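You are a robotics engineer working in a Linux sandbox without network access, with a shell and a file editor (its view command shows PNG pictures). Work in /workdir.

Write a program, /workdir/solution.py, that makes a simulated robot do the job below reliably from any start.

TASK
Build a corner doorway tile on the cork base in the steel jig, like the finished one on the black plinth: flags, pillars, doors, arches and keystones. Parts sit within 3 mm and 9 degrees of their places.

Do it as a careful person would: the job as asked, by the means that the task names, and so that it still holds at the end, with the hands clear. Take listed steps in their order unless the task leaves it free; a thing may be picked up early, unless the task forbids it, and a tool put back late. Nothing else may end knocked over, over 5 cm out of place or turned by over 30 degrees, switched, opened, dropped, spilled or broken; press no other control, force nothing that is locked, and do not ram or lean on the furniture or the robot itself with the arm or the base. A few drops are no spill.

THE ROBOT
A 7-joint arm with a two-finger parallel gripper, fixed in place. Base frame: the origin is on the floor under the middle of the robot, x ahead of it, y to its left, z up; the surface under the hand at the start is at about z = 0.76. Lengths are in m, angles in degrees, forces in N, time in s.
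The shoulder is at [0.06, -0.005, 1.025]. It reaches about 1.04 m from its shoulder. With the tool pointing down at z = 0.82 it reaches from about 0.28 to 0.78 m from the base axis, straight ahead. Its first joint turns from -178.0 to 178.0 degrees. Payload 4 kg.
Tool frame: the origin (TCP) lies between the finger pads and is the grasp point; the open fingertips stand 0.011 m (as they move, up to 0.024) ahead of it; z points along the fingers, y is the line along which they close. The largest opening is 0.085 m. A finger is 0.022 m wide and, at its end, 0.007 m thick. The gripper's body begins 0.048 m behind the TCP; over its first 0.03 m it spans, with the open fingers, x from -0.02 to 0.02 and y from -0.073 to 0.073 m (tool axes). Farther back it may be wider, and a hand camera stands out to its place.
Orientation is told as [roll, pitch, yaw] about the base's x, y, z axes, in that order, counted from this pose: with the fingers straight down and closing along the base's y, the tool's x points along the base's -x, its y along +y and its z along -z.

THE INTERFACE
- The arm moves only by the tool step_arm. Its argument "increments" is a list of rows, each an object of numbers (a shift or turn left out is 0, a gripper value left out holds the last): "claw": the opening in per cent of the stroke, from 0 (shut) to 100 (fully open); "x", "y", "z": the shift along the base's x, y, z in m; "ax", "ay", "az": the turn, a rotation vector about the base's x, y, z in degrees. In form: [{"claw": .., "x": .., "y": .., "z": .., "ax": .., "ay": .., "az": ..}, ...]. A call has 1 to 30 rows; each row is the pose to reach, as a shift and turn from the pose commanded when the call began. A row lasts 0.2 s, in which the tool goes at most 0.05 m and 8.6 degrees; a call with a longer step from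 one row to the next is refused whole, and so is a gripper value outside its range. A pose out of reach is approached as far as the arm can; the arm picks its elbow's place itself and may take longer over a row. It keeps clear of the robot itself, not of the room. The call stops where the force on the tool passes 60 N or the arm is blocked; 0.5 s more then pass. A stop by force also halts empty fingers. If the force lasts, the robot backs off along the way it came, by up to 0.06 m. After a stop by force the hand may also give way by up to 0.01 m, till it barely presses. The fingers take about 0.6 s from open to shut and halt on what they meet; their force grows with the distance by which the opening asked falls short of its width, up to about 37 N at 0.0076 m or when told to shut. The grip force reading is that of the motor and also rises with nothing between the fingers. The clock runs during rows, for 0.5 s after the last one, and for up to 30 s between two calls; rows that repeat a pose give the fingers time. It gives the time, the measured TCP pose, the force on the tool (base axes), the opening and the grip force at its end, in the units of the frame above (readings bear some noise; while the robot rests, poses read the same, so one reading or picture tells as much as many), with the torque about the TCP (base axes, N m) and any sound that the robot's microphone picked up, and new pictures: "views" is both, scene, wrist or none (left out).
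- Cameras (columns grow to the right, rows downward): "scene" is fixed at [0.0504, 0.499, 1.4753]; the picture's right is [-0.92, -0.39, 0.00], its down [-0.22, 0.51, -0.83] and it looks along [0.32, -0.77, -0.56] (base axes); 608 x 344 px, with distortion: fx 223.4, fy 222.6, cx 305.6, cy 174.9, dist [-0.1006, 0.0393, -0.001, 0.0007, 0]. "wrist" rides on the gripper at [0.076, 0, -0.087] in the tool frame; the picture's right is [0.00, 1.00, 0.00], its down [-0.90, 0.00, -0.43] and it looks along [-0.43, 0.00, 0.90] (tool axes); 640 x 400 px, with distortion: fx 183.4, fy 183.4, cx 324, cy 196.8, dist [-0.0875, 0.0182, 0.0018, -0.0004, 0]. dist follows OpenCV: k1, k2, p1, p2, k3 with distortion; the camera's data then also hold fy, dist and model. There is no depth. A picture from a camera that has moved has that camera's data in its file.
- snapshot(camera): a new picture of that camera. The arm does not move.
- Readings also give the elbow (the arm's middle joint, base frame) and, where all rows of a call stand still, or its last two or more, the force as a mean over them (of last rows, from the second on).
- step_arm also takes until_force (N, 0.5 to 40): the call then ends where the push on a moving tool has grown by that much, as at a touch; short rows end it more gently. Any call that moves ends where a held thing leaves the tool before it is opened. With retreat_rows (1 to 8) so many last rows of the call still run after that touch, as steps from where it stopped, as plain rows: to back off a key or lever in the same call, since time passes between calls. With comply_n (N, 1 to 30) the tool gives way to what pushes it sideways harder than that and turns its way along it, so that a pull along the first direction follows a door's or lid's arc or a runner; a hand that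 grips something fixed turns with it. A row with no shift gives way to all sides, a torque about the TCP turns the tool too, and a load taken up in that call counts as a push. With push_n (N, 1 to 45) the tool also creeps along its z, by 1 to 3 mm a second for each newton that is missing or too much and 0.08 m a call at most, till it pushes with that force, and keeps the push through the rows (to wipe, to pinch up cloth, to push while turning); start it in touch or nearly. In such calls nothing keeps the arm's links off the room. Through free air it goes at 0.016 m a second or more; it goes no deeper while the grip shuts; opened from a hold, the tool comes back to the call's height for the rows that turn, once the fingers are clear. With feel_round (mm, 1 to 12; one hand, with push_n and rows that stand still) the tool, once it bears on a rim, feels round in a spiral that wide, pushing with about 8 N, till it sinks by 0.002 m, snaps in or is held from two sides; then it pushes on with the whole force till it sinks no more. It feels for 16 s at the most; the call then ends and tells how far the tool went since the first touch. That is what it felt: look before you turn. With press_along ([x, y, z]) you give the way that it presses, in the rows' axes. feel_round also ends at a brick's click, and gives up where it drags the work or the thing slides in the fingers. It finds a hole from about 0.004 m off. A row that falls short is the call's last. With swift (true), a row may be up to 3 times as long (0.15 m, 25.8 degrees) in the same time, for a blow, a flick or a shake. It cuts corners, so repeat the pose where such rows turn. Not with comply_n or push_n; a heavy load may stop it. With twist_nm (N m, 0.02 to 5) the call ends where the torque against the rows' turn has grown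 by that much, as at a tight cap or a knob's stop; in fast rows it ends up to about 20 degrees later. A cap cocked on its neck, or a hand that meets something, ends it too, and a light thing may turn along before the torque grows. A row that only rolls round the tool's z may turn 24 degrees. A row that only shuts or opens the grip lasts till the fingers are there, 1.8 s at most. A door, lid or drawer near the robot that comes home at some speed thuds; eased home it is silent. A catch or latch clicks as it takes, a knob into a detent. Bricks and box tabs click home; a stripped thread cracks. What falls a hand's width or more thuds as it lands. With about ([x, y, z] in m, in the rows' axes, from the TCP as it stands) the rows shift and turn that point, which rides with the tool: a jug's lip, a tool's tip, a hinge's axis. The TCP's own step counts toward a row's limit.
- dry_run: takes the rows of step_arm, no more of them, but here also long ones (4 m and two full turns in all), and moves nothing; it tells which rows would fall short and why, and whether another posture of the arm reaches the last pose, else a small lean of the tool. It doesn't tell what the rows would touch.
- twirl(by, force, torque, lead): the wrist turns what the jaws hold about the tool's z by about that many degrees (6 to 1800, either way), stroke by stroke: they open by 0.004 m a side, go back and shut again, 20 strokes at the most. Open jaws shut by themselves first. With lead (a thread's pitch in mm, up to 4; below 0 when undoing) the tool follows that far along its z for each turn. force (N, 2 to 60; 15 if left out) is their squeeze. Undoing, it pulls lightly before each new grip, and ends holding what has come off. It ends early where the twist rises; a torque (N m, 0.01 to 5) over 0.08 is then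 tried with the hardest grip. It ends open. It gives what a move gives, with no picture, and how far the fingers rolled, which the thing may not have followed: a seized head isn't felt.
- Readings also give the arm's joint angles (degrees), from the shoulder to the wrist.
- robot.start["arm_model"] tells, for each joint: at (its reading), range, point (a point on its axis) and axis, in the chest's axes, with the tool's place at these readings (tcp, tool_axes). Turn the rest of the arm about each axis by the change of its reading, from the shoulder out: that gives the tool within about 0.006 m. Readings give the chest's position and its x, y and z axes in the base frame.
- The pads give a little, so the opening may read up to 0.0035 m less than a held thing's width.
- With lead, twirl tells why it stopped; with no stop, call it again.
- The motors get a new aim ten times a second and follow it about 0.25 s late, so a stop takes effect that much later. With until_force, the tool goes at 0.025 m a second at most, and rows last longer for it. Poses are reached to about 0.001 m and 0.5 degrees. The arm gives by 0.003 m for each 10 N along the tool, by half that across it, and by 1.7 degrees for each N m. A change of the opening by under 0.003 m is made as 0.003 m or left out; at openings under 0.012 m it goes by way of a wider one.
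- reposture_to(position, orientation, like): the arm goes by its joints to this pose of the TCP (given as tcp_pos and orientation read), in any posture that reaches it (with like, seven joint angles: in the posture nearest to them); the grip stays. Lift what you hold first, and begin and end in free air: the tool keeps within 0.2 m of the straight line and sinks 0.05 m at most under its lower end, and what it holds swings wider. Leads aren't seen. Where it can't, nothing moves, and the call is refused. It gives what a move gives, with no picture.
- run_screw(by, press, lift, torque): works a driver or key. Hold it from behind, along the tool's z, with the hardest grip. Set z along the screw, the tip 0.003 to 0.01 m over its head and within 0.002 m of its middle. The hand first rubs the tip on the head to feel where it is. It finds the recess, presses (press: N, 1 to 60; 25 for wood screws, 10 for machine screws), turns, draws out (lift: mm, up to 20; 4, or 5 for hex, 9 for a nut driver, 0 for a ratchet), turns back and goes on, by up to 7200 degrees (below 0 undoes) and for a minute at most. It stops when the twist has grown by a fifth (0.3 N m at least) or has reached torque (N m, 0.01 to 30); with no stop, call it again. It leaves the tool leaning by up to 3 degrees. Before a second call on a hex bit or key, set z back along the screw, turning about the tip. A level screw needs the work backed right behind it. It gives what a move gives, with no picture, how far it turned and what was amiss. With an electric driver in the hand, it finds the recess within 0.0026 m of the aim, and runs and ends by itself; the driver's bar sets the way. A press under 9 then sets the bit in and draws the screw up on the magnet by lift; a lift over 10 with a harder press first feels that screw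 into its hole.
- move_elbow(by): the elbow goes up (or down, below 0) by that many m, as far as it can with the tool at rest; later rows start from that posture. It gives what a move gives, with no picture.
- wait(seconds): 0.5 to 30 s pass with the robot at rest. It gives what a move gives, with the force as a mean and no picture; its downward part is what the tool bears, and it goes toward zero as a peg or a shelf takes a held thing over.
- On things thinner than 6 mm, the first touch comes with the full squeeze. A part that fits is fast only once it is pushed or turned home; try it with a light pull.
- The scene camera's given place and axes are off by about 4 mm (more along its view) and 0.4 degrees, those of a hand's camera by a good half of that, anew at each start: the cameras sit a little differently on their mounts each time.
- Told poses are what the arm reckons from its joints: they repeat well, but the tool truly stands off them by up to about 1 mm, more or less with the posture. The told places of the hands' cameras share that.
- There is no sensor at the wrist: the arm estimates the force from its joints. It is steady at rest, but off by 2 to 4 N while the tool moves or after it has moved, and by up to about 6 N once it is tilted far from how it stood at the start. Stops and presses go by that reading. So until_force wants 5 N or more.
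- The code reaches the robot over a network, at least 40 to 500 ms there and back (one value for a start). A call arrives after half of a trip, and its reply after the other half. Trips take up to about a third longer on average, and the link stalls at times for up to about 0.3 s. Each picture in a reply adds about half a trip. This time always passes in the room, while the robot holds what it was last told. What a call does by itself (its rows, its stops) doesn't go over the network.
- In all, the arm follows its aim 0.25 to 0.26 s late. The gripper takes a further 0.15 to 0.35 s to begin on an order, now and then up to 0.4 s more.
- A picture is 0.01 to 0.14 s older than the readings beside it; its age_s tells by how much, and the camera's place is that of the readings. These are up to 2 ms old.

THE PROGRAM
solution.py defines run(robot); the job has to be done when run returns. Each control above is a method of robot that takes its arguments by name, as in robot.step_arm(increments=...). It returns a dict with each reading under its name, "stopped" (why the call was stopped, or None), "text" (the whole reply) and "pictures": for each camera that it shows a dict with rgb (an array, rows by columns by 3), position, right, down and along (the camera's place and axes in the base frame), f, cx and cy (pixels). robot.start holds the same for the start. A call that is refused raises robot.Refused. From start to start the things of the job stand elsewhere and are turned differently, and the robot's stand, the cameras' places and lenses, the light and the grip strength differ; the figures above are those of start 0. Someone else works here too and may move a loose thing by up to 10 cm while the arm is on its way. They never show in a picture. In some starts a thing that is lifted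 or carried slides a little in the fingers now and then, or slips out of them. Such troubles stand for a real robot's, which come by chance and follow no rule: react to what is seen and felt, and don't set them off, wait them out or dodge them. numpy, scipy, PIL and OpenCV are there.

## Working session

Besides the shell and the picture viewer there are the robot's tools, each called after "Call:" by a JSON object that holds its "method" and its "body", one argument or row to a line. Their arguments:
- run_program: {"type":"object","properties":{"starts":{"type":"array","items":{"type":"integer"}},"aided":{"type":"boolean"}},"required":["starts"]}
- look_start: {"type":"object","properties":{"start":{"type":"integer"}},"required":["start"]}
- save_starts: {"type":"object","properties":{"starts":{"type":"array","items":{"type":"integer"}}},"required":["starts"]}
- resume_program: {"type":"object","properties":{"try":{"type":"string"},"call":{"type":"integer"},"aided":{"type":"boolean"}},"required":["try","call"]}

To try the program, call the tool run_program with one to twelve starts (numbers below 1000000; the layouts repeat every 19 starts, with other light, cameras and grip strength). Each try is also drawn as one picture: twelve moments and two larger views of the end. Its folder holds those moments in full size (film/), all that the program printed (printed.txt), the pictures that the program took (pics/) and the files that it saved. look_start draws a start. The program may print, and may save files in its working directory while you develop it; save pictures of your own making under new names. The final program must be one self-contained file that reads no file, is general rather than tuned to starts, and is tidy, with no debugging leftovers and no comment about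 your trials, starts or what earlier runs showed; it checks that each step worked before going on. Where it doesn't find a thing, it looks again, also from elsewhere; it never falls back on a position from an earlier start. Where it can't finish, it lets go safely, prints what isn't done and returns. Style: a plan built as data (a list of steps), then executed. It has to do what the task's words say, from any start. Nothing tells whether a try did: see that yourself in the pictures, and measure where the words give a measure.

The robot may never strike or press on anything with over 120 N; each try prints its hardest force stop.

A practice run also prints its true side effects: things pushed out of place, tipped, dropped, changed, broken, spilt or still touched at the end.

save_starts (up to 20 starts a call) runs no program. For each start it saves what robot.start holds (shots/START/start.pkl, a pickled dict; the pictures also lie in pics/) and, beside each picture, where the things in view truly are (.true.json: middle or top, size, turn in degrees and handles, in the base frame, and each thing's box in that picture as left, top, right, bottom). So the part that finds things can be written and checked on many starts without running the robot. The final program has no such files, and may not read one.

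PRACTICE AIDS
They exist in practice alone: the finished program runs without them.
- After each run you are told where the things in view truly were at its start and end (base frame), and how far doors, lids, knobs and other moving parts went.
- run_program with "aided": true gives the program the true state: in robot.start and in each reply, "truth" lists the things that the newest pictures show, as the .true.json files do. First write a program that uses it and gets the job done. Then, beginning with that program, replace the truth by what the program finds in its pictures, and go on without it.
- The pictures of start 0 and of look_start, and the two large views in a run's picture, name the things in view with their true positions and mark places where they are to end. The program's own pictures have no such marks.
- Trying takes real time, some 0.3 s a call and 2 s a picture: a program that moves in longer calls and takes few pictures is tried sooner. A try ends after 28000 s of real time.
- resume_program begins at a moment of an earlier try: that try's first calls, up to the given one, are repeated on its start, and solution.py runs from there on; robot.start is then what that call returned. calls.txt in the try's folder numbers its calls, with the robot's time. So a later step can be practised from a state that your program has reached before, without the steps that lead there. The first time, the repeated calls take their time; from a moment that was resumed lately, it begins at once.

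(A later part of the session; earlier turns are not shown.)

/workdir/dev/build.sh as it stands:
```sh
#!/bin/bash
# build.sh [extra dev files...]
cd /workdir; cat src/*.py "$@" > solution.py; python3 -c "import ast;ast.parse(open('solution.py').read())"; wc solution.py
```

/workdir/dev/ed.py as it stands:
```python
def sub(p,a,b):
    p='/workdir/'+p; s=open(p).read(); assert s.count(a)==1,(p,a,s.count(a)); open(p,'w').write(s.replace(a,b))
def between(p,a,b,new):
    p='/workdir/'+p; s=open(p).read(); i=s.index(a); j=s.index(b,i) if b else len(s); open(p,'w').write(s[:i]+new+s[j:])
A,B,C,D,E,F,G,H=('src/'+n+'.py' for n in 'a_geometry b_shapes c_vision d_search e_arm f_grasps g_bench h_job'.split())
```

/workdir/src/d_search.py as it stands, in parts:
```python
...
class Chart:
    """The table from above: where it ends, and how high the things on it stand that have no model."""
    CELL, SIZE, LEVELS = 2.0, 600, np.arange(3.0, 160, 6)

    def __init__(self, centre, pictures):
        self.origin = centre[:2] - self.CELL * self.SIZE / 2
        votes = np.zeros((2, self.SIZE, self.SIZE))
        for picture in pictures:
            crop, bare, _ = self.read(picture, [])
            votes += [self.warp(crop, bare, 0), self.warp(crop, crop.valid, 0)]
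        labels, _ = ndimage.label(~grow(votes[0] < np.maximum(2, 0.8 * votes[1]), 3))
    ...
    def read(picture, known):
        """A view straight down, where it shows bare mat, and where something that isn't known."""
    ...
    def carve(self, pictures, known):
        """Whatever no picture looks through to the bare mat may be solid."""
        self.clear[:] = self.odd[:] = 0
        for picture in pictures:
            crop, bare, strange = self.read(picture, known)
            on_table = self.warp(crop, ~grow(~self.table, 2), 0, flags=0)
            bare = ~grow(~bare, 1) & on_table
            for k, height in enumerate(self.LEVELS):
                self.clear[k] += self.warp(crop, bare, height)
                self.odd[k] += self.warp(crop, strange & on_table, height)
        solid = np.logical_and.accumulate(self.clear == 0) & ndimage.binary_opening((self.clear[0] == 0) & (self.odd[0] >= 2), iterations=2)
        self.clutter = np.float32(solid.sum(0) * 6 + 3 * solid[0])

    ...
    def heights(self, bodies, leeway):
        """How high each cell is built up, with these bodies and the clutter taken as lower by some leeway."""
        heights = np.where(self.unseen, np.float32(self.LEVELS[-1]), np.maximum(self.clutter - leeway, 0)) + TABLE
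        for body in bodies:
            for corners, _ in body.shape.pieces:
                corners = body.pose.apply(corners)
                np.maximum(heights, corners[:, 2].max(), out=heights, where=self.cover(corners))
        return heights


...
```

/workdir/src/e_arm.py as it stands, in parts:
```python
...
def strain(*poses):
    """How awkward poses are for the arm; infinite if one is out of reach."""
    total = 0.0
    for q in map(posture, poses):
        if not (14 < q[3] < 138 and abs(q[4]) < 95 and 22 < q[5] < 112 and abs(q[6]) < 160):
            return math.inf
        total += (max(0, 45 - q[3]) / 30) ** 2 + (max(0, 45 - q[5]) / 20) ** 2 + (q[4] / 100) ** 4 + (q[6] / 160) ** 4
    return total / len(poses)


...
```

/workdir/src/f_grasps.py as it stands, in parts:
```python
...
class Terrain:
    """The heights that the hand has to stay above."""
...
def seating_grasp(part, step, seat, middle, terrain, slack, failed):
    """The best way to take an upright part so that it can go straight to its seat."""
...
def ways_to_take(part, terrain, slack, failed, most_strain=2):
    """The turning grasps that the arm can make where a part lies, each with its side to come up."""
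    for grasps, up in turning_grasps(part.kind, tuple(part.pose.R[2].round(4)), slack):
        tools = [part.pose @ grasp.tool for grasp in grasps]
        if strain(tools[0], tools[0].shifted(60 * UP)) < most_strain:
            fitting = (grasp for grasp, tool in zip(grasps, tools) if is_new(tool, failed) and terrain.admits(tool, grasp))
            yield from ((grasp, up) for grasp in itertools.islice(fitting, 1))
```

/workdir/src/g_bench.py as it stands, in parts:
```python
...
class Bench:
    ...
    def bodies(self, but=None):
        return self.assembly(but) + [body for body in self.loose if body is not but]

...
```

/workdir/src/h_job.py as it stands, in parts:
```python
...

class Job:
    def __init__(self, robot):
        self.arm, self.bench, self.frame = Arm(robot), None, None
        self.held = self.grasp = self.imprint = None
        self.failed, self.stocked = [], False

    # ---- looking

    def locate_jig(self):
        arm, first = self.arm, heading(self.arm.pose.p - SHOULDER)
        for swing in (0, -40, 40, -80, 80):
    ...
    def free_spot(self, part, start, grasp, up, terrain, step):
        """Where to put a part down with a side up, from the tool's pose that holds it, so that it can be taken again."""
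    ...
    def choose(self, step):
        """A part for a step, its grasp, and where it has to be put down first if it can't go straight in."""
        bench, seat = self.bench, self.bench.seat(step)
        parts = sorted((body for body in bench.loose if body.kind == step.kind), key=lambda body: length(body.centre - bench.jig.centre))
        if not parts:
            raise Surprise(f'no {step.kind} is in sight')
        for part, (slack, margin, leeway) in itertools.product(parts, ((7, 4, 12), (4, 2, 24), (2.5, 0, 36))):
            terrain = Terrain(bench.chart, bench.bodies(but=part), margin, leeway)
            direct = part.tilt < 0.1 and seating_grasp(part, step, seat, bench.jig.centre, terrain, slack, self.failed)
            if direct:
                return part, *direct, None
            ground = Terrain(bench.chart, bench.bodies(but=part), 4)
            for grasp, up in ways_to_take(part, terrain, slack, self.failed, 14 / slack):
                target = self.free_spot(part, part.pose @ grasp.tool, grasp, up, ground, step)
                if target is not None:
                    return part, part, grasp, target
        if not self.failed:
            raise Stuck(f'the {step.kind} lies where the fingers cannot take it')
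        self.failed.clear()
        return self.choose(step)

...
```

View /tmp/a.png

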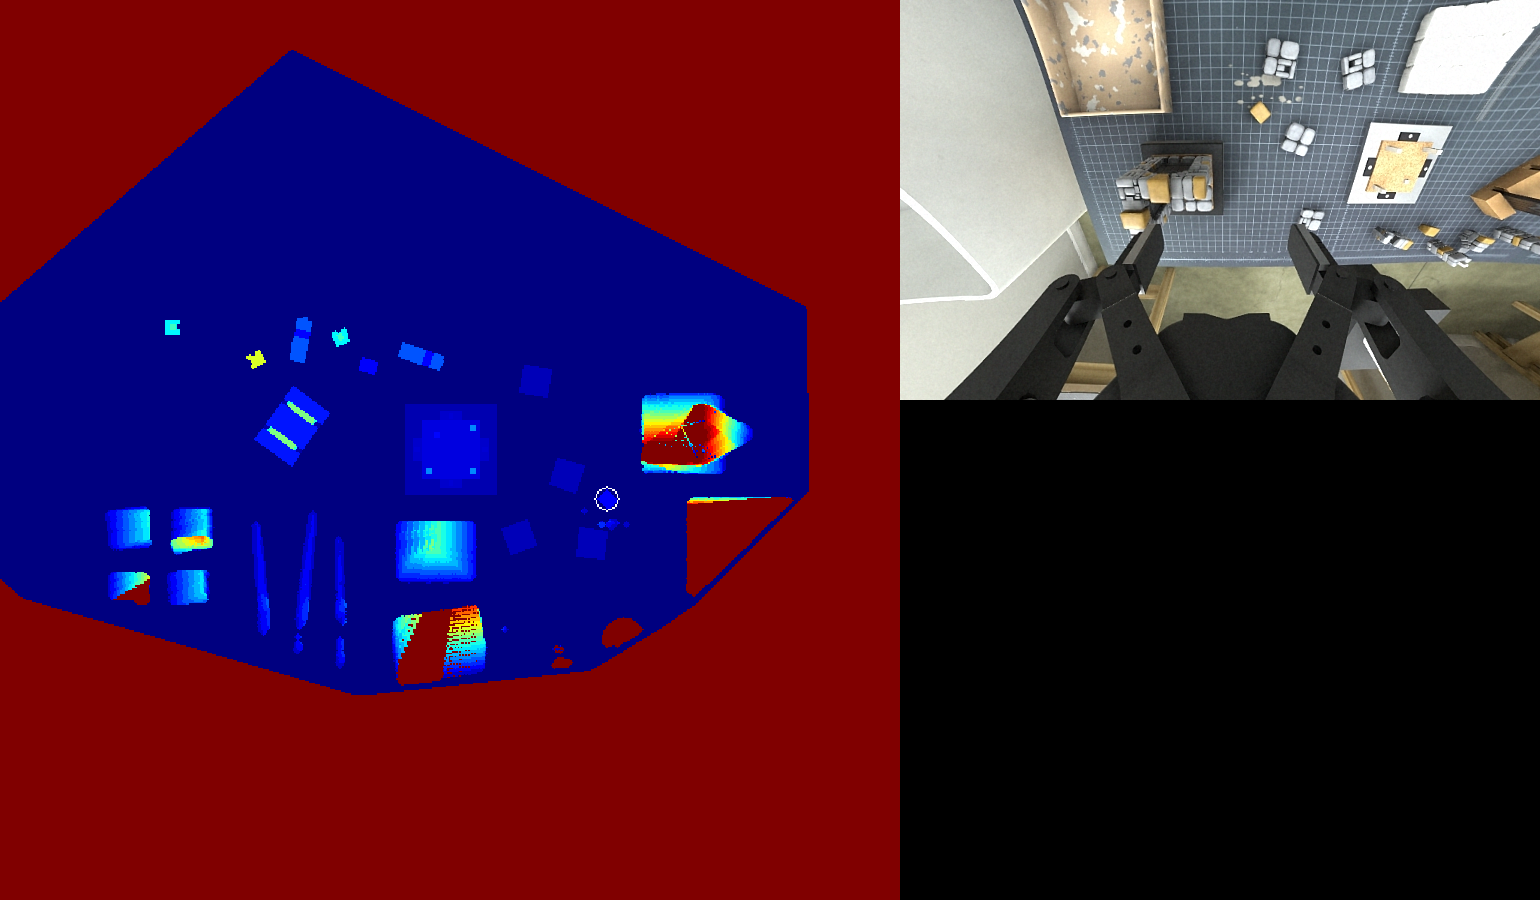

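```bash
cd /workdir; cat > /tmp/e1.py <<'EOF'
exec(open('/workdir/dev/ed.py').read())
sub(D,"self.clutter = np.float32(solid.sum(0) * 6 + 3 * solid[0])","self.clutter = np.float32(np.minimum(solid.sum(0) * 6 + 3 * solid[0], self.TALLEST))")
sub(D,"CELL, SIZE, LEVELS = 2.0, 600, np.arange(3.0, 160, 6)","CELL, SIZE, LEVELS, TALLEST = 2.0, 600, np.arange(3.0, 130, 6), 128")
sub(D,"np.float32(self.LEVELS[-1]), np.maximum","np.float32(160), np.maximum")
sub(E,"abs(q[6]) < 160):","abs(q[6]) < 166):")
between(H,"        for part, (slack, margin, leeway) in itertools","        if not self.failed:","""        for (straight_in, slack, margin, leeway), part in itertools.product(WAYS_TO_CHOOSE, parts):
            terrain, ground = (Terrain(bench.chart, bench.bodies(but=part), *room) for room in ((margin, leeway), (4, 0)))
            if straight_in:
                direct = part.tilt < 0.1 and seating_grasp(part, step, seat, bench.jig.centre, terrain, slack, self.failed)
                if direct:
                    return part, *direct, None
                continue
            for grasp, up in ways_to_take(part, terrain, slack, self.failed, 14 / slack):
                target = self.free_spot(part, part.pose @ grasp.tool, grasp, up, ground, step)
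                if target is not None:
                    return part, part, grasp, target
""")
sub(H,"""

class Job:""","""# (straight to the seat?, room beside each pad, room round the hand, leeway on the height of unknown things), best first
WAYS_TO_CHOOSE = [(True, 7, 4, 12), (True, 4, 2, 24), (False, 7, 4, 12), (False, 4, 2, 24), (True, 2.5, 0, 36), (False, 2.5, 0, 36)]


class Job:""")
EOF
python3 /tmp/e1.py; dev/build.sh dev/harness.py
```

```text
 1816  9923 98190 solution.py
```

Call:
{"method": "run_program", "body": {
  "starts": [200,202,107,100,209,213],
  "aided": true
}}

```text
start 200: the program ran to its end; ended at 380 s after 180 calls; force stops 0; side effects: none; picture: runs/015_start200/film.png
truly, at the start (base frame, m): holed floor flag middle [0.097, -0.504, 0.764], turned -135.0 degrees; holed floor flag middle [0.414, -0.404, 0.764], turned -76.0 degrees; holed floor flag middle [0.33, -0.64, 0.764], turned -153.0 degrees; plain floor flag middle [0.155, -0.41, 0.764], turned 174.0 degrees; corner pillar middle [0.285, -0.405, 0.798], turned 137.0 degrees; door jamb middle [-0.043, -0.476, 0.788], turned 66.0 degrees; door jamb middle [0.34, -0.465, 0.788], turned -38.0 degrees; plank door middle [0.012, -0.57, 0.795], turned -179.0 degrees; plank door middle [0.011, -0.528, 0.795], turned -179.0 degrees; stone arch middle [0.395, -0.477, 0.774], turned 75.0 degrees; stone arch middle [-0.153, -0.431, 0.774], turned 91.0 degrees; ochre keystone middle [0.164, -0.36, 0.768], turned -176.0 degrees; ochre keystone middle [0.209, -0.367, 0.768], turned -59.0 degrees; steel tile jig middle [0.22, -0.525, 0.777], turned 180.0 degrees; rough plaster cast middle [0.2, -0.66, 0.766], turned 180.0 degrees; slotted parts holder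 middle [0.012, -0.549, 0.769], turned -179.0 degrees
truly, at the end (base frame, m): holed floor flag middle [-0.174, -0.527, 0.778], turned -139.0 degrees; holed floor flag middle [-0.012, -0.42, 0.764], turned 39.0 degrees; holed floor flag middle [0.201, -0.545, 0.776], turned 88.0 degrees; plain floor flag middle [0.201, -0.506, 0.776], turned -180.0 degrees; corner pillar middle [0.285, -0.405, 0.798], turned 137.0 degrees; door jamb middle [-0.043, -0.476, 0.788], turned 66.0 degrees; door jamb middle [0.34, -0.465, 0.788], turned -38.0 degrees; plank door middle [0.012, -0.57, 0.795], turned -179.0 degrees; plank door middle [0.011, -0.528, 0.795], turned -179.0 degrees; stone arch middle [0.395, -0.477, 0.774], turned 75.0 degrees; stone arch middle [-0.153, -0.431, 0.774], turned 91.0 degrees; ochre keystone middle [0.164, -0.36, 0.768], turned -176.0 degrees; ochre keystone middle [0.209, -0.367, 0.768], turned -59.0 degrees; slotted parts holder middle [0.012, -0.549, 0.769], turned -179.0 degrees; steel tile jig middle [0.22, -0.525, 0.777], turned -180.0 degrees; single doorway tile middle [-0.125, -0.63, 0.789], turned 180.0 degrees
[92] regrasp first jamb flag
[115] regrasp first jamb flag
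[142] regrasp first jamb flag
[165] regrasp first jamb flag
 recent call last):
  File "solution.py", line 1811, in run
    try: _run(Spy(robot))
         ~~~~^^^^^^^^^^^^
  File "solution.py", line 1600, in run
    job.build()
    ~~~~~~~~~^^
  File "solution.py", line 1591, in build
    self.attempt(step)
    ~~~~~~~~~~~~^^^^^^
  File "solution.py", line 1566, in attempt
    if not self.take(part, grasp):
           ~~~~~~~~~^^^^^^^^^^^^^
  File "solution.py", line 1765, in take
    r=_take(job,*a)
  File "solution.py", line 1747, in g
    t0=time.process_time(); r=f(self,*a,**k); after(self,r,time.process_time()-t0,*a,**k); return r
                              ~^^^^^^^^^^^^^
  File "solution.py", line 1363, in take
    found = bench.reconsider(part, pictures)
  File "solution.py", line 1747, in g
    t0=time.process_time(); r=f(self,*a,**k); after(self,r,time.process_time()-t0,*a,**k); return r
                              ~^^^^^^^^^^^^^
  File "solution.py", line 1102, in reconsider
    found = refine(body, views, others, ON_TABLE if is_steady(body) else ANY_WAY)
  File "solution.py", line 541, in refine
    return fit([body], [Crop(view, body.centre, body.shape.radius + 12, step, others) for view in views], freedom, softnesses)
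                        ~~~~^^^^^^^^^^^^^^^^^^^^^^^^^^^^^^^^^^^^^^^^^^^^^^^^^^^^^^^^^
  File "solution.py", line 358, in __init__
    self.blur = math.hypot(picture.camera.blur, smoothing) / zoom
                ~~~~~~~~~~~~~~~~~~~~~~~~~~~~~~~~~~~~~~~~~~~^~~~~~
ZeroDivisionError: float division by zero

calls 180 sim 380s real 412s cpu 59s feels 1

start 202: the program ran to its end; ended at 715 s after 435 calls; force stops 0; side effects: none; picture: runs/015_start202/film.png
truly, at the start (base frame, m): holed floor flag middle [0.215, -0.271, 0.764], turned 155.0 degrees; holed floor flag middle [0.306, -0.188, 0.764], turned -94.0 degrees; holed floor flag middle [0.428, -0.081, 0.764], turned -9.0 degrees; plain floor flag middle [0.546, -0.229, 0.764], turned -3.0 degrees; corner pillar middle [0.271, -0.252, 0.798], turned 149.0 degrees; door jamb middle [0.2, -0.463, 0.788], turned -70.0 degrees; door jamb middle [0.397, -0.143, 0.788], turned 75.0 degrees; plank door middle [0.262, -0.411, 0.795], turned -147.0 degrees; plank door middle [0.239, -0.376, 0.795], turned -147.0 degrees; stone arch middle [0.322, -0.345, 0.774], turned 170.0 degrees; stone arch middle [0.474, -0.029, 0.774], turned 137.0 degrees; ochre keystone middle [0.548, -0.12, 0.768], turned -64.0 degrees; ochre keystone middle [0.63, -0.17, 0.768], turned -41.0 degrees; finished sample tile middle [0.622, -0.021, 0.818], turned -135.0 degrees; open tile box middle [0.781, -0.074, 0.777], turned -135.0 degrees; steel tile jig middle [0.421, -0.251, 0.777], turned -135.0 degrees
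truly, at the end (base frame, m): holed floor flag middle [0.421, -0.277, 0.785], turned 130.0 degrees; holed floor flag middle [0.579, -0.257, 0.764], turned 140.0 degrees; holed floor flag middle [0.421, -0.277, 0.776], turned 134.0 degrees; plain floor flag middle [0.394, -0.25, 0.776], turned -135.0 degrees; corner pillar middle [0.271, -0.252, 0.798], turned 149.0 degrees; door jamb middle [0.2, -0.463, 0.788], turned -70.0 degrees; door jamb middle [0.397, -0.143, 0.788], turned 75.0 degrees; plank door middle [0.262, -0.411, 0.795], turned -147.0 degrees; plank door middle [0.239, -0.376, 0.795], turned -147.0 degrees; stone arch middle [0.322, -0.345, 0.774], turned 170.0 degrees; stone arch middle [0.474, -0.029, 0.774], turned 137.0 degrees; ochre keystone middle [0.63, -0.17, 0.768], turned -41.0 degrees; rough plaster cast middle [0.502, -0.361, 0.766], turned -135.0 degrees; steel tile jig middle [0.42, -0.25, 0.777], turned -135.0 degrees; plaster mixing bowl middle [0.694, -0.372, 0.79], turned -138.0 degrees; basing gravel tub middle [0.764, -0.269, 0.793], turned -135.0 degrees
[110] first jamb flag: stopped in row 8: the held thing left the tool; the commanded pose is now the measured one
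[111] first jamb flag: the holed flag is not in the fingers as it should be
[158] regrasp first jamb flag
[163] first jamb flag: stopped in row 16: the arm was blocked (forearm on something outside); the commanded pose is 
[215] regrasp first jamb flag
[220] first jamb flag: stopped in row 10: the arm was blocked (forearm on something outside); the commanded pose is 
[272] regrasp first jamb flag
[314] regrasp first jamb flag
[353] regrasp first jamb flag
[408] regrasp first jamb flag
[428] regrasp first jamb flag
[434] Stopped: the first jamb flag failed again and again.
[435] Not done: first jamb flag, second jamb flag, corner flag, corner pillar, first jamb, second jamb, first door, 
calls 435 sim 715s real 872s cpu 159s feels 2

start 107: the program ran to its end; ended at 934 s after 511 calls; force stops 0; side effects: none; picture: runs/015_start107/film.png
truly, at the start (base frame, m): holed floor flag middle [0.215, -0.271, 0.764], turned 155.0 degrees; holed floor flag middle [0.306, -0.188, 0.764], turned -94.0 degrees; holed floor flag middle [0.428, -0.081, 0.764], turned -9.0 degrees; plain floor flag middle [0.546, -0.229, 0.764], turned -3.0 degrees; corner pillar middle [0.271, -0.252, 0.798], turned 149.0 degrees; door jamb middle [0.2, -0.463, 0.788], turned -70.0 degrees; door jamb middle [0.397, -0.143, 0.788], turned 75.0 degrees; plank door middle [0.262, -0.411, 0.795], turned -147.0 degrees; plank door middle [0.239, -0.376, 0.795], turned -147.0 degrees; stone arch middle [0.322, -0.345, 0.774], turned 170.0 degrees; stone arch middle [0.474, -0.029, 0.774], turned 137.0 degrees; ochre keystone middle [0.548, -0.12, 0.768], turned -64.0 degrees; ochre keystone middle [0.63, -0.17, 0.768], turned -41.0 degrees; steel tile jig middle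 [0.421, -0.251, 0.777], turned -135.0 degrees; rough plaster cast middle [0.502, -0.361, 0.766], turned -135.0 degrees; finished sample tile middle [0.622, -0.021, 0.818], turned -135.0 degrees
truly, at the end (base frame, m): holed floor flag middle [0.215, -0.271, 0.764], turned 155.0 degrees; holed floor flag middle [0.121, -0.521, 0.764], turned -179.0 degrees; holed floor flag middle [0.122, -0.43, 0.764], turned -180.0 degrees; plain floor flag middle [0.394, -0.251, 0.776], turned -135.0 degrees; corner pillar middle [0.271, -0.252, 0.798], turned 149.0 degrees; door jamb middle [0.2, -0.463, 0.788], turned -70.0 degrees; door jamb middle [0.397, -0.143, 0.788], turned 75.0 degrees; plank door middle [0.262, -0.411, 0.795], turned -147.0 degrees; plank door middle [0.239, -0.376, 0.795], turned -147.0 degrees; stone arch middle [0.322, -0.345, 0.774], turned 170.0 degrees; stone arch middle [0.474, -0.029, 0.774], turned 137.0 degrees; ochre keystone middle [0.548, -0.12, 0.768], turned -64.0 degrees; ochre keystone middle [0.63, -0.17, 0.768], turned -41.0 degrees; slotted parts holder middle [0.251, -0.393, 0.769], turned -147.0 degrees; single doorway tile middle [0.251, -0.569, 0.789], turned -135.0 degrees; grey floor tile middle [0.191, -0.629, 0.764], turned -130.0 degrees
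[117] regrasp first jamb flag
[121] first jamb flag: stopped in row 2: the arm was blocked; the commanded pose is now the measured one
[175] regrasp first jamb flag
[180] first jamb flag: stopped in row 3: the arm was blocked; the commanded pose is now the measured one
[232] regrasp first jamb flag
[237] first jamb flag: stopped in row 7: the arm was blocked (forearm on something outside); the commanded pose is n
[289] regrasp first jamb flag
[292] first jamb flag: stopped in row 4: the arm was blocked (forearm on something outside); the commanded pose is n
[344] first jamb flag: the holed flag is not in the fingers as it should be
[394] regrasp first jamb flag
[399] first jamb flag: stopped in row 5: the arm was blocked (forearm on something outside); the commanded pose is n
[469] regrasp first jamb flag
[473] first jamb flag: stopped in row 4: the arm was blocked; the commanded pose is now the measured one
[510] Stopped: the first jamb flag failed again and again.
[511] Not done: first jamb flag, second jamb flag, corner flag, corner pillar, first jamb, second jamb, first door, 
calls 511 sim 933s real 978s cpu 143s feels 1

start 100: the program ran to its end; ended at 1809 s after 710 calls; force stops 0; side effects: none; picture: runs/015_start100/film.png
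truly, at the start (base frame, m): holed floor flag middle [0.457, -0.651, 0.764], turned -7.0 degrees; holed floor flag middle [0.361, -0.643, 0.764], turned -161.0 degrees; holed floor flag middle [0.382, -0.435, 0.764], turned -99.0 degrees; plain floor flag middle [0.424, -0.56, 0.764], turned -107.0 degrees; corner pillar middle [0.01, -0.405, 0.798], turned -155.0 degrees; door jamb middle [-0.101, -0.361, 0.788], turned -178.0 degrees; door jamb middle [0.122, -0.375, 0.788], turned -70.0 degrees; plank door middle [0.046, -0.51, 0.795], turned 144.0 degrees; plank door middle [0.071, -0.477, 0.795], turned 144.0 degrees; stone arch middle [0.231, -0.401, 0.774], turned 163.0 degrees; stone arch middle [0.07, -0.378, 0.774], turned -102.0 degrees; ochre keystone middle [0.16, -0.414, 0.768], turned 76.0 degrees; ochre keystone middle [0.478, -0.592, 0.768], turned -136.0 degrees; slotted parts holder middle [0.058, -0.494, 0.769], turned 144.0 degrees; steel tile jig middle [0.27, -0.525, 0.777], turned 180.0 degrees; rough plaster cast middle [0.25, -0.66, 0.766], turned 180.0 degrees
truly, at the end (base frame, m): holed floor flag middle [0.252, -0.545, 0.776], turned 91.0 degrees; holed floor flag middle [0.289, -0.507, 0.776], turned -90.0 degrees; holed floor flag middle [-0.063, -0.465, 0.778], turned -121.0 degrees; plain floor flag middle [0.251, -0.508, 0.776], turned -179.0 degrees; corner pillar middle [0.01, -0.405, 0.798], turned -155.0 degrees; door jamb middle [-0.101, -0.361, 0.788], turned -178.0 degrees; door jamb middle [0.122, -0.375, 0.788], turned -70.0 degrees; plank door middle [0.046, -0.51, 0.795], turned 144.0 degrees; plank door middle [0.071, -0.477, 0.795], turned 144.0 degrees; stone arch middle [0.231, -0.401, 0.774], turned 163.0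 degrees; stone arch middle [0.07, -0.378, 0.774], turned -102.0 degrees; ochre keystone middle [0.16, -0.414, 0.768], turned 76.0 degrees; ochre keystone middle [0.478, -0.592, 0.768], turned -136.0 degrees; steel tile jig middle [0.27, -0.526, 0.777], turned -179.0 degrees; slotted parts holder middle [0.058, -0.494, 0.769], turned 144.0 degrees; rough plaster cast middle [0.25, -0.66, 0.766], turned 180.0 degrees
[62] inner flag: stopped in row 7: the held thing left the tool; the commanded pose is now the measured one
[63] inner flag: the plain flag is not in the fingers as it should be
[140] regrasp first jamb flag
[161] regrasp first jamb flag
[231] first jamb flag: a loose part has moved
[338] corner flag: no holed flag is in sight
[412] corner flag: no holed flag is in sight
[486] corner flag: no holed flag is in sight
[560] corner flag: no holed flag is in sight
[634] corner flag: no holed flag is in sight
[708] corner flag: no holed flag is in sight
[709] Stopped: DEV LIMIT.
[710] Not done: corner flag, corner pillar, first jamb, second jamb, first door, second door, first arch, second arc
calls 710 sim 1808s real 1842s cpu 595s feels 3

start 209: the program ran to its end; ended at 1436 s after 848 calls; force stops 0; side effects: none; picture: runs/015_start209/film.png
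truly, at the start (base frame, m): holed floor flag middle [0.737, -0.218, 0.764], turned -71.0 degrees; holed floor flag middle [0.372, -0.244, 0.764], turned 50.0 degrees; holed floor flag middle [0.651, -0.204, 0.764], turned -179.0 degrees; plain floor flag middle [0.445, -0.176, 0.764], turned -29.0 degrees; corner pillar middle [0.288, -0.418, 0.798], turned 59.0 degrees; door jamb middle [0.421, -0.369, 0.788], turned -46.0 degrees; door jamb middle [0.315, -0.385, 0.788], turned 18.0 degrees; plank door middle [0.38, -0.479, 0.795], turned -174.0 degrees; plank door middle [0.375, -0.437, 0.795], turned -174.0 degrees; stone arch middle [0.625, -0.089, 0.774], turned 121.0 degrees; stone arch middle [0.259, -0.355, 0.774], turned 82.0 degrees; ochre keystone middle [0.591, -0.175, 0.768], turned -66.0 degrees; ochre keystone middle [0.665, -0.317, 0.768], turned -60.0 degrees; slotted parts holder middle [0.378, -0.458, 0.769], turned -174.0 degrees; single doorway tile middle [0.357, -0.605, 0.789], turned -135.0 degrees; grey floor tile middle [0.297, -0.665, 0.764], turned -130.0 degrees
truly, at the end (base frame, m): holed floor flag middle [0.527, -0.26, 0.776], turned -46.0 degrees; holed floor flag middle [0.529, -0.314, 0.776], turned 135.0 degrees; plain floor flag middle [0.501, -0.288, 0.776], turned -135.0 degrees; corner pillar middle [0.568, -0.287, 0.819], turned -134.0 degrees; door jamb middle [0.529, -0.328, 0.809], turned -134.0 degrees; door jamb middle [0.528, -0.247, 0.809], turned 136.0 degrees; plank door middle [0.347, -0.347, 0.763], turned 80.0 degrees; plank door middle [0.548, -0.307, 0.811], turned -134.0 degrees; stone arch middle [0.625, -0.089, 0.774], turned 121.0 degrees; stone arch middle [0.259, -0.355, 0.774], turned 82.0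 degrees; ochre keystone middle [0.591, -0.175, 0.768], turned -66.0 degrees; ochre keystone middle [0.665, -0.317, 0.768], turned -60.0 degrees; slotted parts holder middle [0.378, -0.457, 0.769], turned -174.0 degrees; steel tile jig middle [0.528, -0.287, 0.777], turned -134.0 degrees; single doorway tile middle [0.357, -0.605, 0.789], turned -135.0 degrees; rough plaster cast middle [0.608, -0.396, 0.766], turned -135.0 degrees
[96] regrasp first jamb flag
[116] regrasp first jamb flag
[256] regrasp corner pillar
[367] regrasp first door
[380] first door: the door is not where it was
[430] regrasp first door
[443] first door: the door is not where it was
[524] regrasp first door
[594] regrasp second door
[622] regrasp second door
[652] regrasp second door
[677] regrasp second door
[703] regrasp second door
[728] regrasp second door
[754] regrasp second door
[781] regrasp second door
[793] second door: the door is not where it was
 recent call last):
  File "solution.py", line 1811, in run
    try: _run(Spy(robot))
         ~~~~^^^^^^^^^^^^
  File "solution.py", line 1600, in run
    job.build()
    ~~~~~~~~~^^
  File "solution.py", line 1591, in build
    self.attempt(step)
    ~~~~~~~~~~~~^^^^^^
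  File "solution.py", line 1566, in attempt
    if not self.take(part, grasp):
           ~~~~~~~~~^^^^^^^^^^^^^
  File "solution.py", line 1765, in take
    r=_take(job,*a)
  File "solution.py", line 1747, in g
    t0=time.process_time(); r=f(self,*a,**k); after(self,r,time.process_time()-t0,*a,**k); return r
                              ~^^^^^^^^^^^^^
  File "solution.py", line 1363, in take
    found = bench.reconsider(part, pictures)
  File "solution.py", line 1747, in g
    t0=time.process_time(); r=f(self,*a,**k); after(self,r,time.process_time()-t0,*a,**k); return r
                              ~^^^^^^^^^^^^^
  File "solution.py", line 1102, in reconsider
    found = refine(body, views, others, ON_TABLE if is_steady(body) else ANY_WAY)
  File "solution.py", line 541, in refine
    return fit([body], [Crop(view, body.centre, body.shape.radius + 12, step, others) for view in views], freedom, softnesses)
                        ~~~~^^^^^^^^^^^^^^^^^^^^^^^^^^^^^^^^^^^^^^^^^^^^^^^^^^^^^^^^^
  File "solution.py", line 358, in __init__
    self.blur = math.hypot(picture.camera.blur, smoothing) / zoom
                ~~~~~~~~~~~~~~~~~~~~~~~~~~~~~~~~~~~~~~~~~~~^~~~~~
ZeroDivisionError: float division by zero

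calls 848 sim 1436s real 1675s cpu 173s feels 6

start 213: the program ran to its end; ended at 1765 s after 785 calls; force stops 0; side effects: none; picture: runs/015_start213/film.png
truly, at the start (base frame, m): holed floor flag middle [0.724, -0.259, 0.764], turned 5.0 degrees; holed floor flag middle [0.644, -0.203, 0.764], turned 178.0 degrees; holed floor flag middle [0.572, -0.166, 0.764], turned -5.0 degrees; plain floor flag middle [0.577, -0.081, 0.764], turned -119.0 degrees; corner pillar middle [0.499, -0.15, 0.798], turned 147.0 degrees; door jamb middle [0.315, -0.291, 0.788], turned 86.0 degrees; door jamb middle [0.284, -0.527, 0.788], turned -62.0 degrees; plank door middle [0.348, -0.452, 0.795], turned -110.0 degrees; plank door middle [0.309, -0.437, 0.795], turned -110.0 degrees; stone arch middle [0.215, -0.499, 0.774], turned 147.0 degrees; stone arch middle [0.245, -0.381, 0.774], turned -91.0 degrees; ochre keystone middle [0.386, -0.204, 0.768], turned -109.0 degrees; ochre keystone middle [0.642, -0.359, 0.768], turned 33.0 degrees; slotted parts holder middle [0.328, -0.445, 0.769], turned -110.0 degrees; single doorway tile middle [0.322, -0.64, 0.789], turned -135.0 degrees; grey floor tile middle [0.262, -0.7, 0.764], turned -130.0 degrees
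truly, at the end (base frame, m): holed floor flag middle [0.254, -0.588, 0.778], turned -141.0 degrees; holed floor flag middle [0.491, -0.295, 0.776], turned -45.0 degrees; holed floor flag middle [0.491, -0.349, 0.776], turned 135.0 degrees; plain floor flag middle [0.465, -0.321, 0.776], turned -135.0 degrees; corner pillar middle [0.499, -0.15, 0.798], turned 147.0 degrees; door jamb middle [0.315, -0.291, 0.788], turned 86.0 degrees; door jamb middle [0.284, -0.527, 0.788], turned -62.0 degrees; plank door middle [0.348, -0.452, 0.795], turned -110.0 degrees; plank door middle [0.309, -0.437, 0.795], turned -110.0 degrees; stone arch middle [0.215, -0.499, 0.774], turned 147.0 degrees; stone arch middle [0.245, -0.381, 0.774], turned -91.0 degrees; ochre keystone middle [0.386, -0.204, 0.768], turned -109.0 degrees; ochre keystone middle [0.642, -0.359, 0.768], turned 33.0 degrees; steel tile jig middle [0.491, -0.322, 0.777], turned -135.0 degrees; slotted parts holder middle [0.328, -0.445, 0.769], turned -110.0 degrees; rough plaster cast middle [0.573, -0.431, 0.766], turned -135.0 degrees
[96] regrasp first jamb flag
[138] regrasp first jamb flag
[171] first jamb flag: stopped in row 14: the held thing left the tool; the commanded pose is now the measured one
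[285] first jamb flag: stopped in row 10: the held thing left the tool; the commanded pose is now the measured one
[473] corner flag: no holed flag is in sight
[549] corner flag: no holed flag is in sight
[624] corner flag: no holed flag is in sight
[708] corner flag: no holed flag is in sight
[783] corner flag: no holed flag is in sight
[784] Stopped: DEV LIMIT.
[785] Not done: corner flag, corner pillar, first jamb, second jamb, first door, second door, first arch, second arc
calls 785 sim 1765s real 1867s cpu 627s feels 2
```

```bash
cd /workdir; head -75 runs/015_start200/diag.txt | cut -c1-220
```

```text
[0 0s] /workdir/runs/015_start200 ['stopped', 'text', 'time_s', 'tcp_pos', 'orientation', 'ft_force', 'torque', 'grip_width', 'gripper_force', 'joint angles', 'elbow', 'chest position', 'chest axes', 'truth', 'pictures',
[50 78s] survey 41s cpu missing [] built 0 cam [-0.7 -2.2  4.  -0.1  0.2  0.1] 1.10 []
[50 78s] == inner flag 0.1s at [  65. -115.    4.] r 421 up [0. 0. 1.] slack 7 direct
[56 120s]   examine q 0.81 moved [-0.8  0.6  0. ] 0.1 truth d [ 0.9 -0.3  0.3] yaw 0.2 tilt 0
[62 127s]   took w 36.9 hold-nominal [0.1 0.  0.3]
[64 131s]   jig q 0.88 [-0.5  0.5  0.1] -0.0 z 0.1
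[64 131s]   hold like [0.93] [-0.1  0.3] 0.8 to seat [ 0.1  1.  16.5] truth d [ 1.1 -0.7  0.7] yaw 0.1 tilt 1
[69 138s]   jig q 0.87 [ 0.1 -0.1 -0.2] 0.1 z -0.1
[69 138s]   hold like [0.95] [ 0. -0.] 0.0 to seat [0.1 0.3 1.9] truth d [0.  0.  0.5] yaw 0.1 tilt 1
[75 149s]   jig q 0.90 [ 0.  -0.3  0.7] -0.0 z 0.6
[75 149s]   sits inner flag q 0.80 [ 0.2 -0.1 -0.2] 2.5 truth d [ 1.1  0.7 -0.3] yaw 0.1 tilt 0
[77 152s] == first jamb flag 0.1s at [122. -21.   3.] r 506 up [0. 0. 1.] slack 7 direct
[84 166s]   examine q 0.84 moved [-0.2 -0.6  0. ] 0.0 truth d [0.4 0.9 0.3] yaw 0.1 tilt 0
[89 172s]   took w 37.2 hold-nominal [ 0.2 -0.  -0.6]
[91 178s]   jig q 0.86 [ 0.3  0.1 -0.4] 0.0 z 0.1
[91 178s]   hold like [0.85] [ 0.4 -0.5] 9.1 to seat [ 0.5  1.5 33.8] truth d [ 0.5 -0.9  0.3] yaw -0.1 tilt 0
[92 180s] ## regrasp first jamb flag
[95 191s]   hold like [0.6, 0.56] [-1.1  1.5] -11.9 to seat [-370.5   18.    15.9] truth d [0.5 0.5 0.3] yaw -0.0 tilt 83
[99 200s] == first jamb flag 0.1s at [-110.  115.    4.] r 695 up [0. 0. 1.] slack 7 direct
[107 218s]   examine q 0.82 moved [ 0.3 -0.2  0. ] 0.1 truth d [0.7 1.1 0.3] yaw -0.4 tilt 0
[112 224s]   took w 36.9 hold-nominal [ 0.3 -0.   0. ]
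[114 230s]   jig q 0.86 [-0.1 -0.2  0.2] 0.1 z 0.4
[114 230s]   hold like [0.87] [ 0.3 -0.5] 8.6 to seat [ 0.6  1.4 33.2] truth d [ 0.4 -0.6  0.7] yaw -0.0 tilt 0
[115 232s] ## regrasp first jamb flag
[118 241s] == first jamb flag 0.1s at [-195. -122.    3.] r 537 up [0. 0. 1.] slack 7 direct
[125 253s]   examine q 0.83 moved [-0.5  0.4  0. ] 0.1 truth d [0.4 0.  0.3] yaw 0.3 tilt 0
[130 259s]   took w 36.9 hold-nominal [0.7 0.  0.4]
[133 268s]   jig q 0.84 [ 0.4 -0.5 -0.4] 0.0 z 0.0
[133 268s]   hold like [0.8] [-0.1  0.4] -2.8 to seat [-1.  -1.  33.2] truth d [0.6 1.2 1.1] yaw -0.1 tilt 0
[140 294s]   FEEL 1.5 from [0.9 0.3 9.5] went [-0.1  0.1  0.2] 19s
[141 294s]   jig q 0.85 [0.4 0.2 0.1] 0.0 z 0.1
[141 294s]   hold like [0.59, 0.59] [2.  1.6] 13.7 to seat [-0.1  0.7  8.2] truth d [0.3 0.3 2.1] yaw -0.1 tilt 3
[142 296s] ## regrasp first jamb flag
[144 302s]   hold like [0.81] [-1.9 -2.5] -13.7 to seat [-131.8  110.3    4.3] truth d [ 1.1 -0.3 -0. ] yaw 0.1 tilt 11
[148 308s] == first jamb flag 0.1s at [151. -90.   4.] r 436 up [0. 0. 1.] slack 7 direct
[155 323s]   examine q 0.83 moved [0.5 0.1 0. ] 0.2 truth d [ 0.2 -0.3  0.3] yaw -0.2 tilt 0
[162 331s]   took w 36.9 hold-nominal [-0.1 -0.  -0.6]
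[164 336s]   jig q 0.76 [-0.8  0.7  0.2] -0.1 z 0.3
[164 336s]   hold like [0.82] [0.3 0.4] 10.3 to seat [ 0.6  0.4 32.2] truth d [ 0.4 -1.1  0.8] yaw 0.3 tilt 0
[165 338s] ## regrasp first jamb flag
[168 352s]   hold like [0.62, 0.63] [-2.   2.1] -18.7 to seat [-193.4  137.1   15.8] truth d [2.5 2.2 3.2] yaw -0.8 tilt 80
[172 360s] == first jamb flag 0.5s at [ 210. -119.   18.] r 409 up [-1.  0.  0.] slack 7 turn: close [-0. -1. -0.] slants 30 60 -> up [0. 0. 1.] at [150. -89.   3.]
[180 380s] Traceback (most recent call last):
  File "solution.py", line 1811, in run
    try: _run(Spy(robot))
         ~~~~^^^^^^^^^^^^
  File "solution.py", line 1600, in run
    job.build()
    ~~~~~~~~~^^
  File "solution.py", line 1591, in build
    self.attempt(step)
    ~~~~~~~~~~~~^^^^^^
  File "solution.py", line 1566, in attempt
    if not self.take(part, grasp):
           ~~~~~~~~~^^^^^^^^^^^^^
  File "solution.py", line 1765, in take
    r=_take(job,*a)
  File "solution.py", line 1747, in g
    t0=time.process_time(); r=f(self,*a,**k); after(self,r,time.process_time()-t0,*a,**k); return r
                              ~^^^^^^^^^^^^^
  File "solution.py", line 1363, in take
    found = bench.reconsider(part, pictures)
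  File "solution.py", line 1747, in g
    t0=time.process_time(); r=f(self,*a,**k); after(self,r,time.process_time()-t0,*a,**k); return r
                              ~^^^^^^^^^^^^^
  File "solution.py", line 1102, in reconsider
    found = refine(body, views, others, ON_TABLE if is_steady(body) else ANY_WAY)
  File "solution.py", line 541, in refine
    return fit([body], [Crop(view, body.centre, body.shape.radius + 12, step, others) for view in views], freedom, softnesses)
                        ~~~~^^^^^^^^^^^^^^^^^^^^^^^^^^^^^^^^^^^^^^^^^^^^^^^^^^^^^^^^^
  File "solution.py", line 358, in __init__
    self.blur = math.hypot(picture.camera.blur, smoothing) / zoom
                ~~~~~~~~~~~~~~~~~~~~~~~~~~~~~~~~~~~~~~~~~~~^~~~~~
ZeroDivisionError: float division by zero
```

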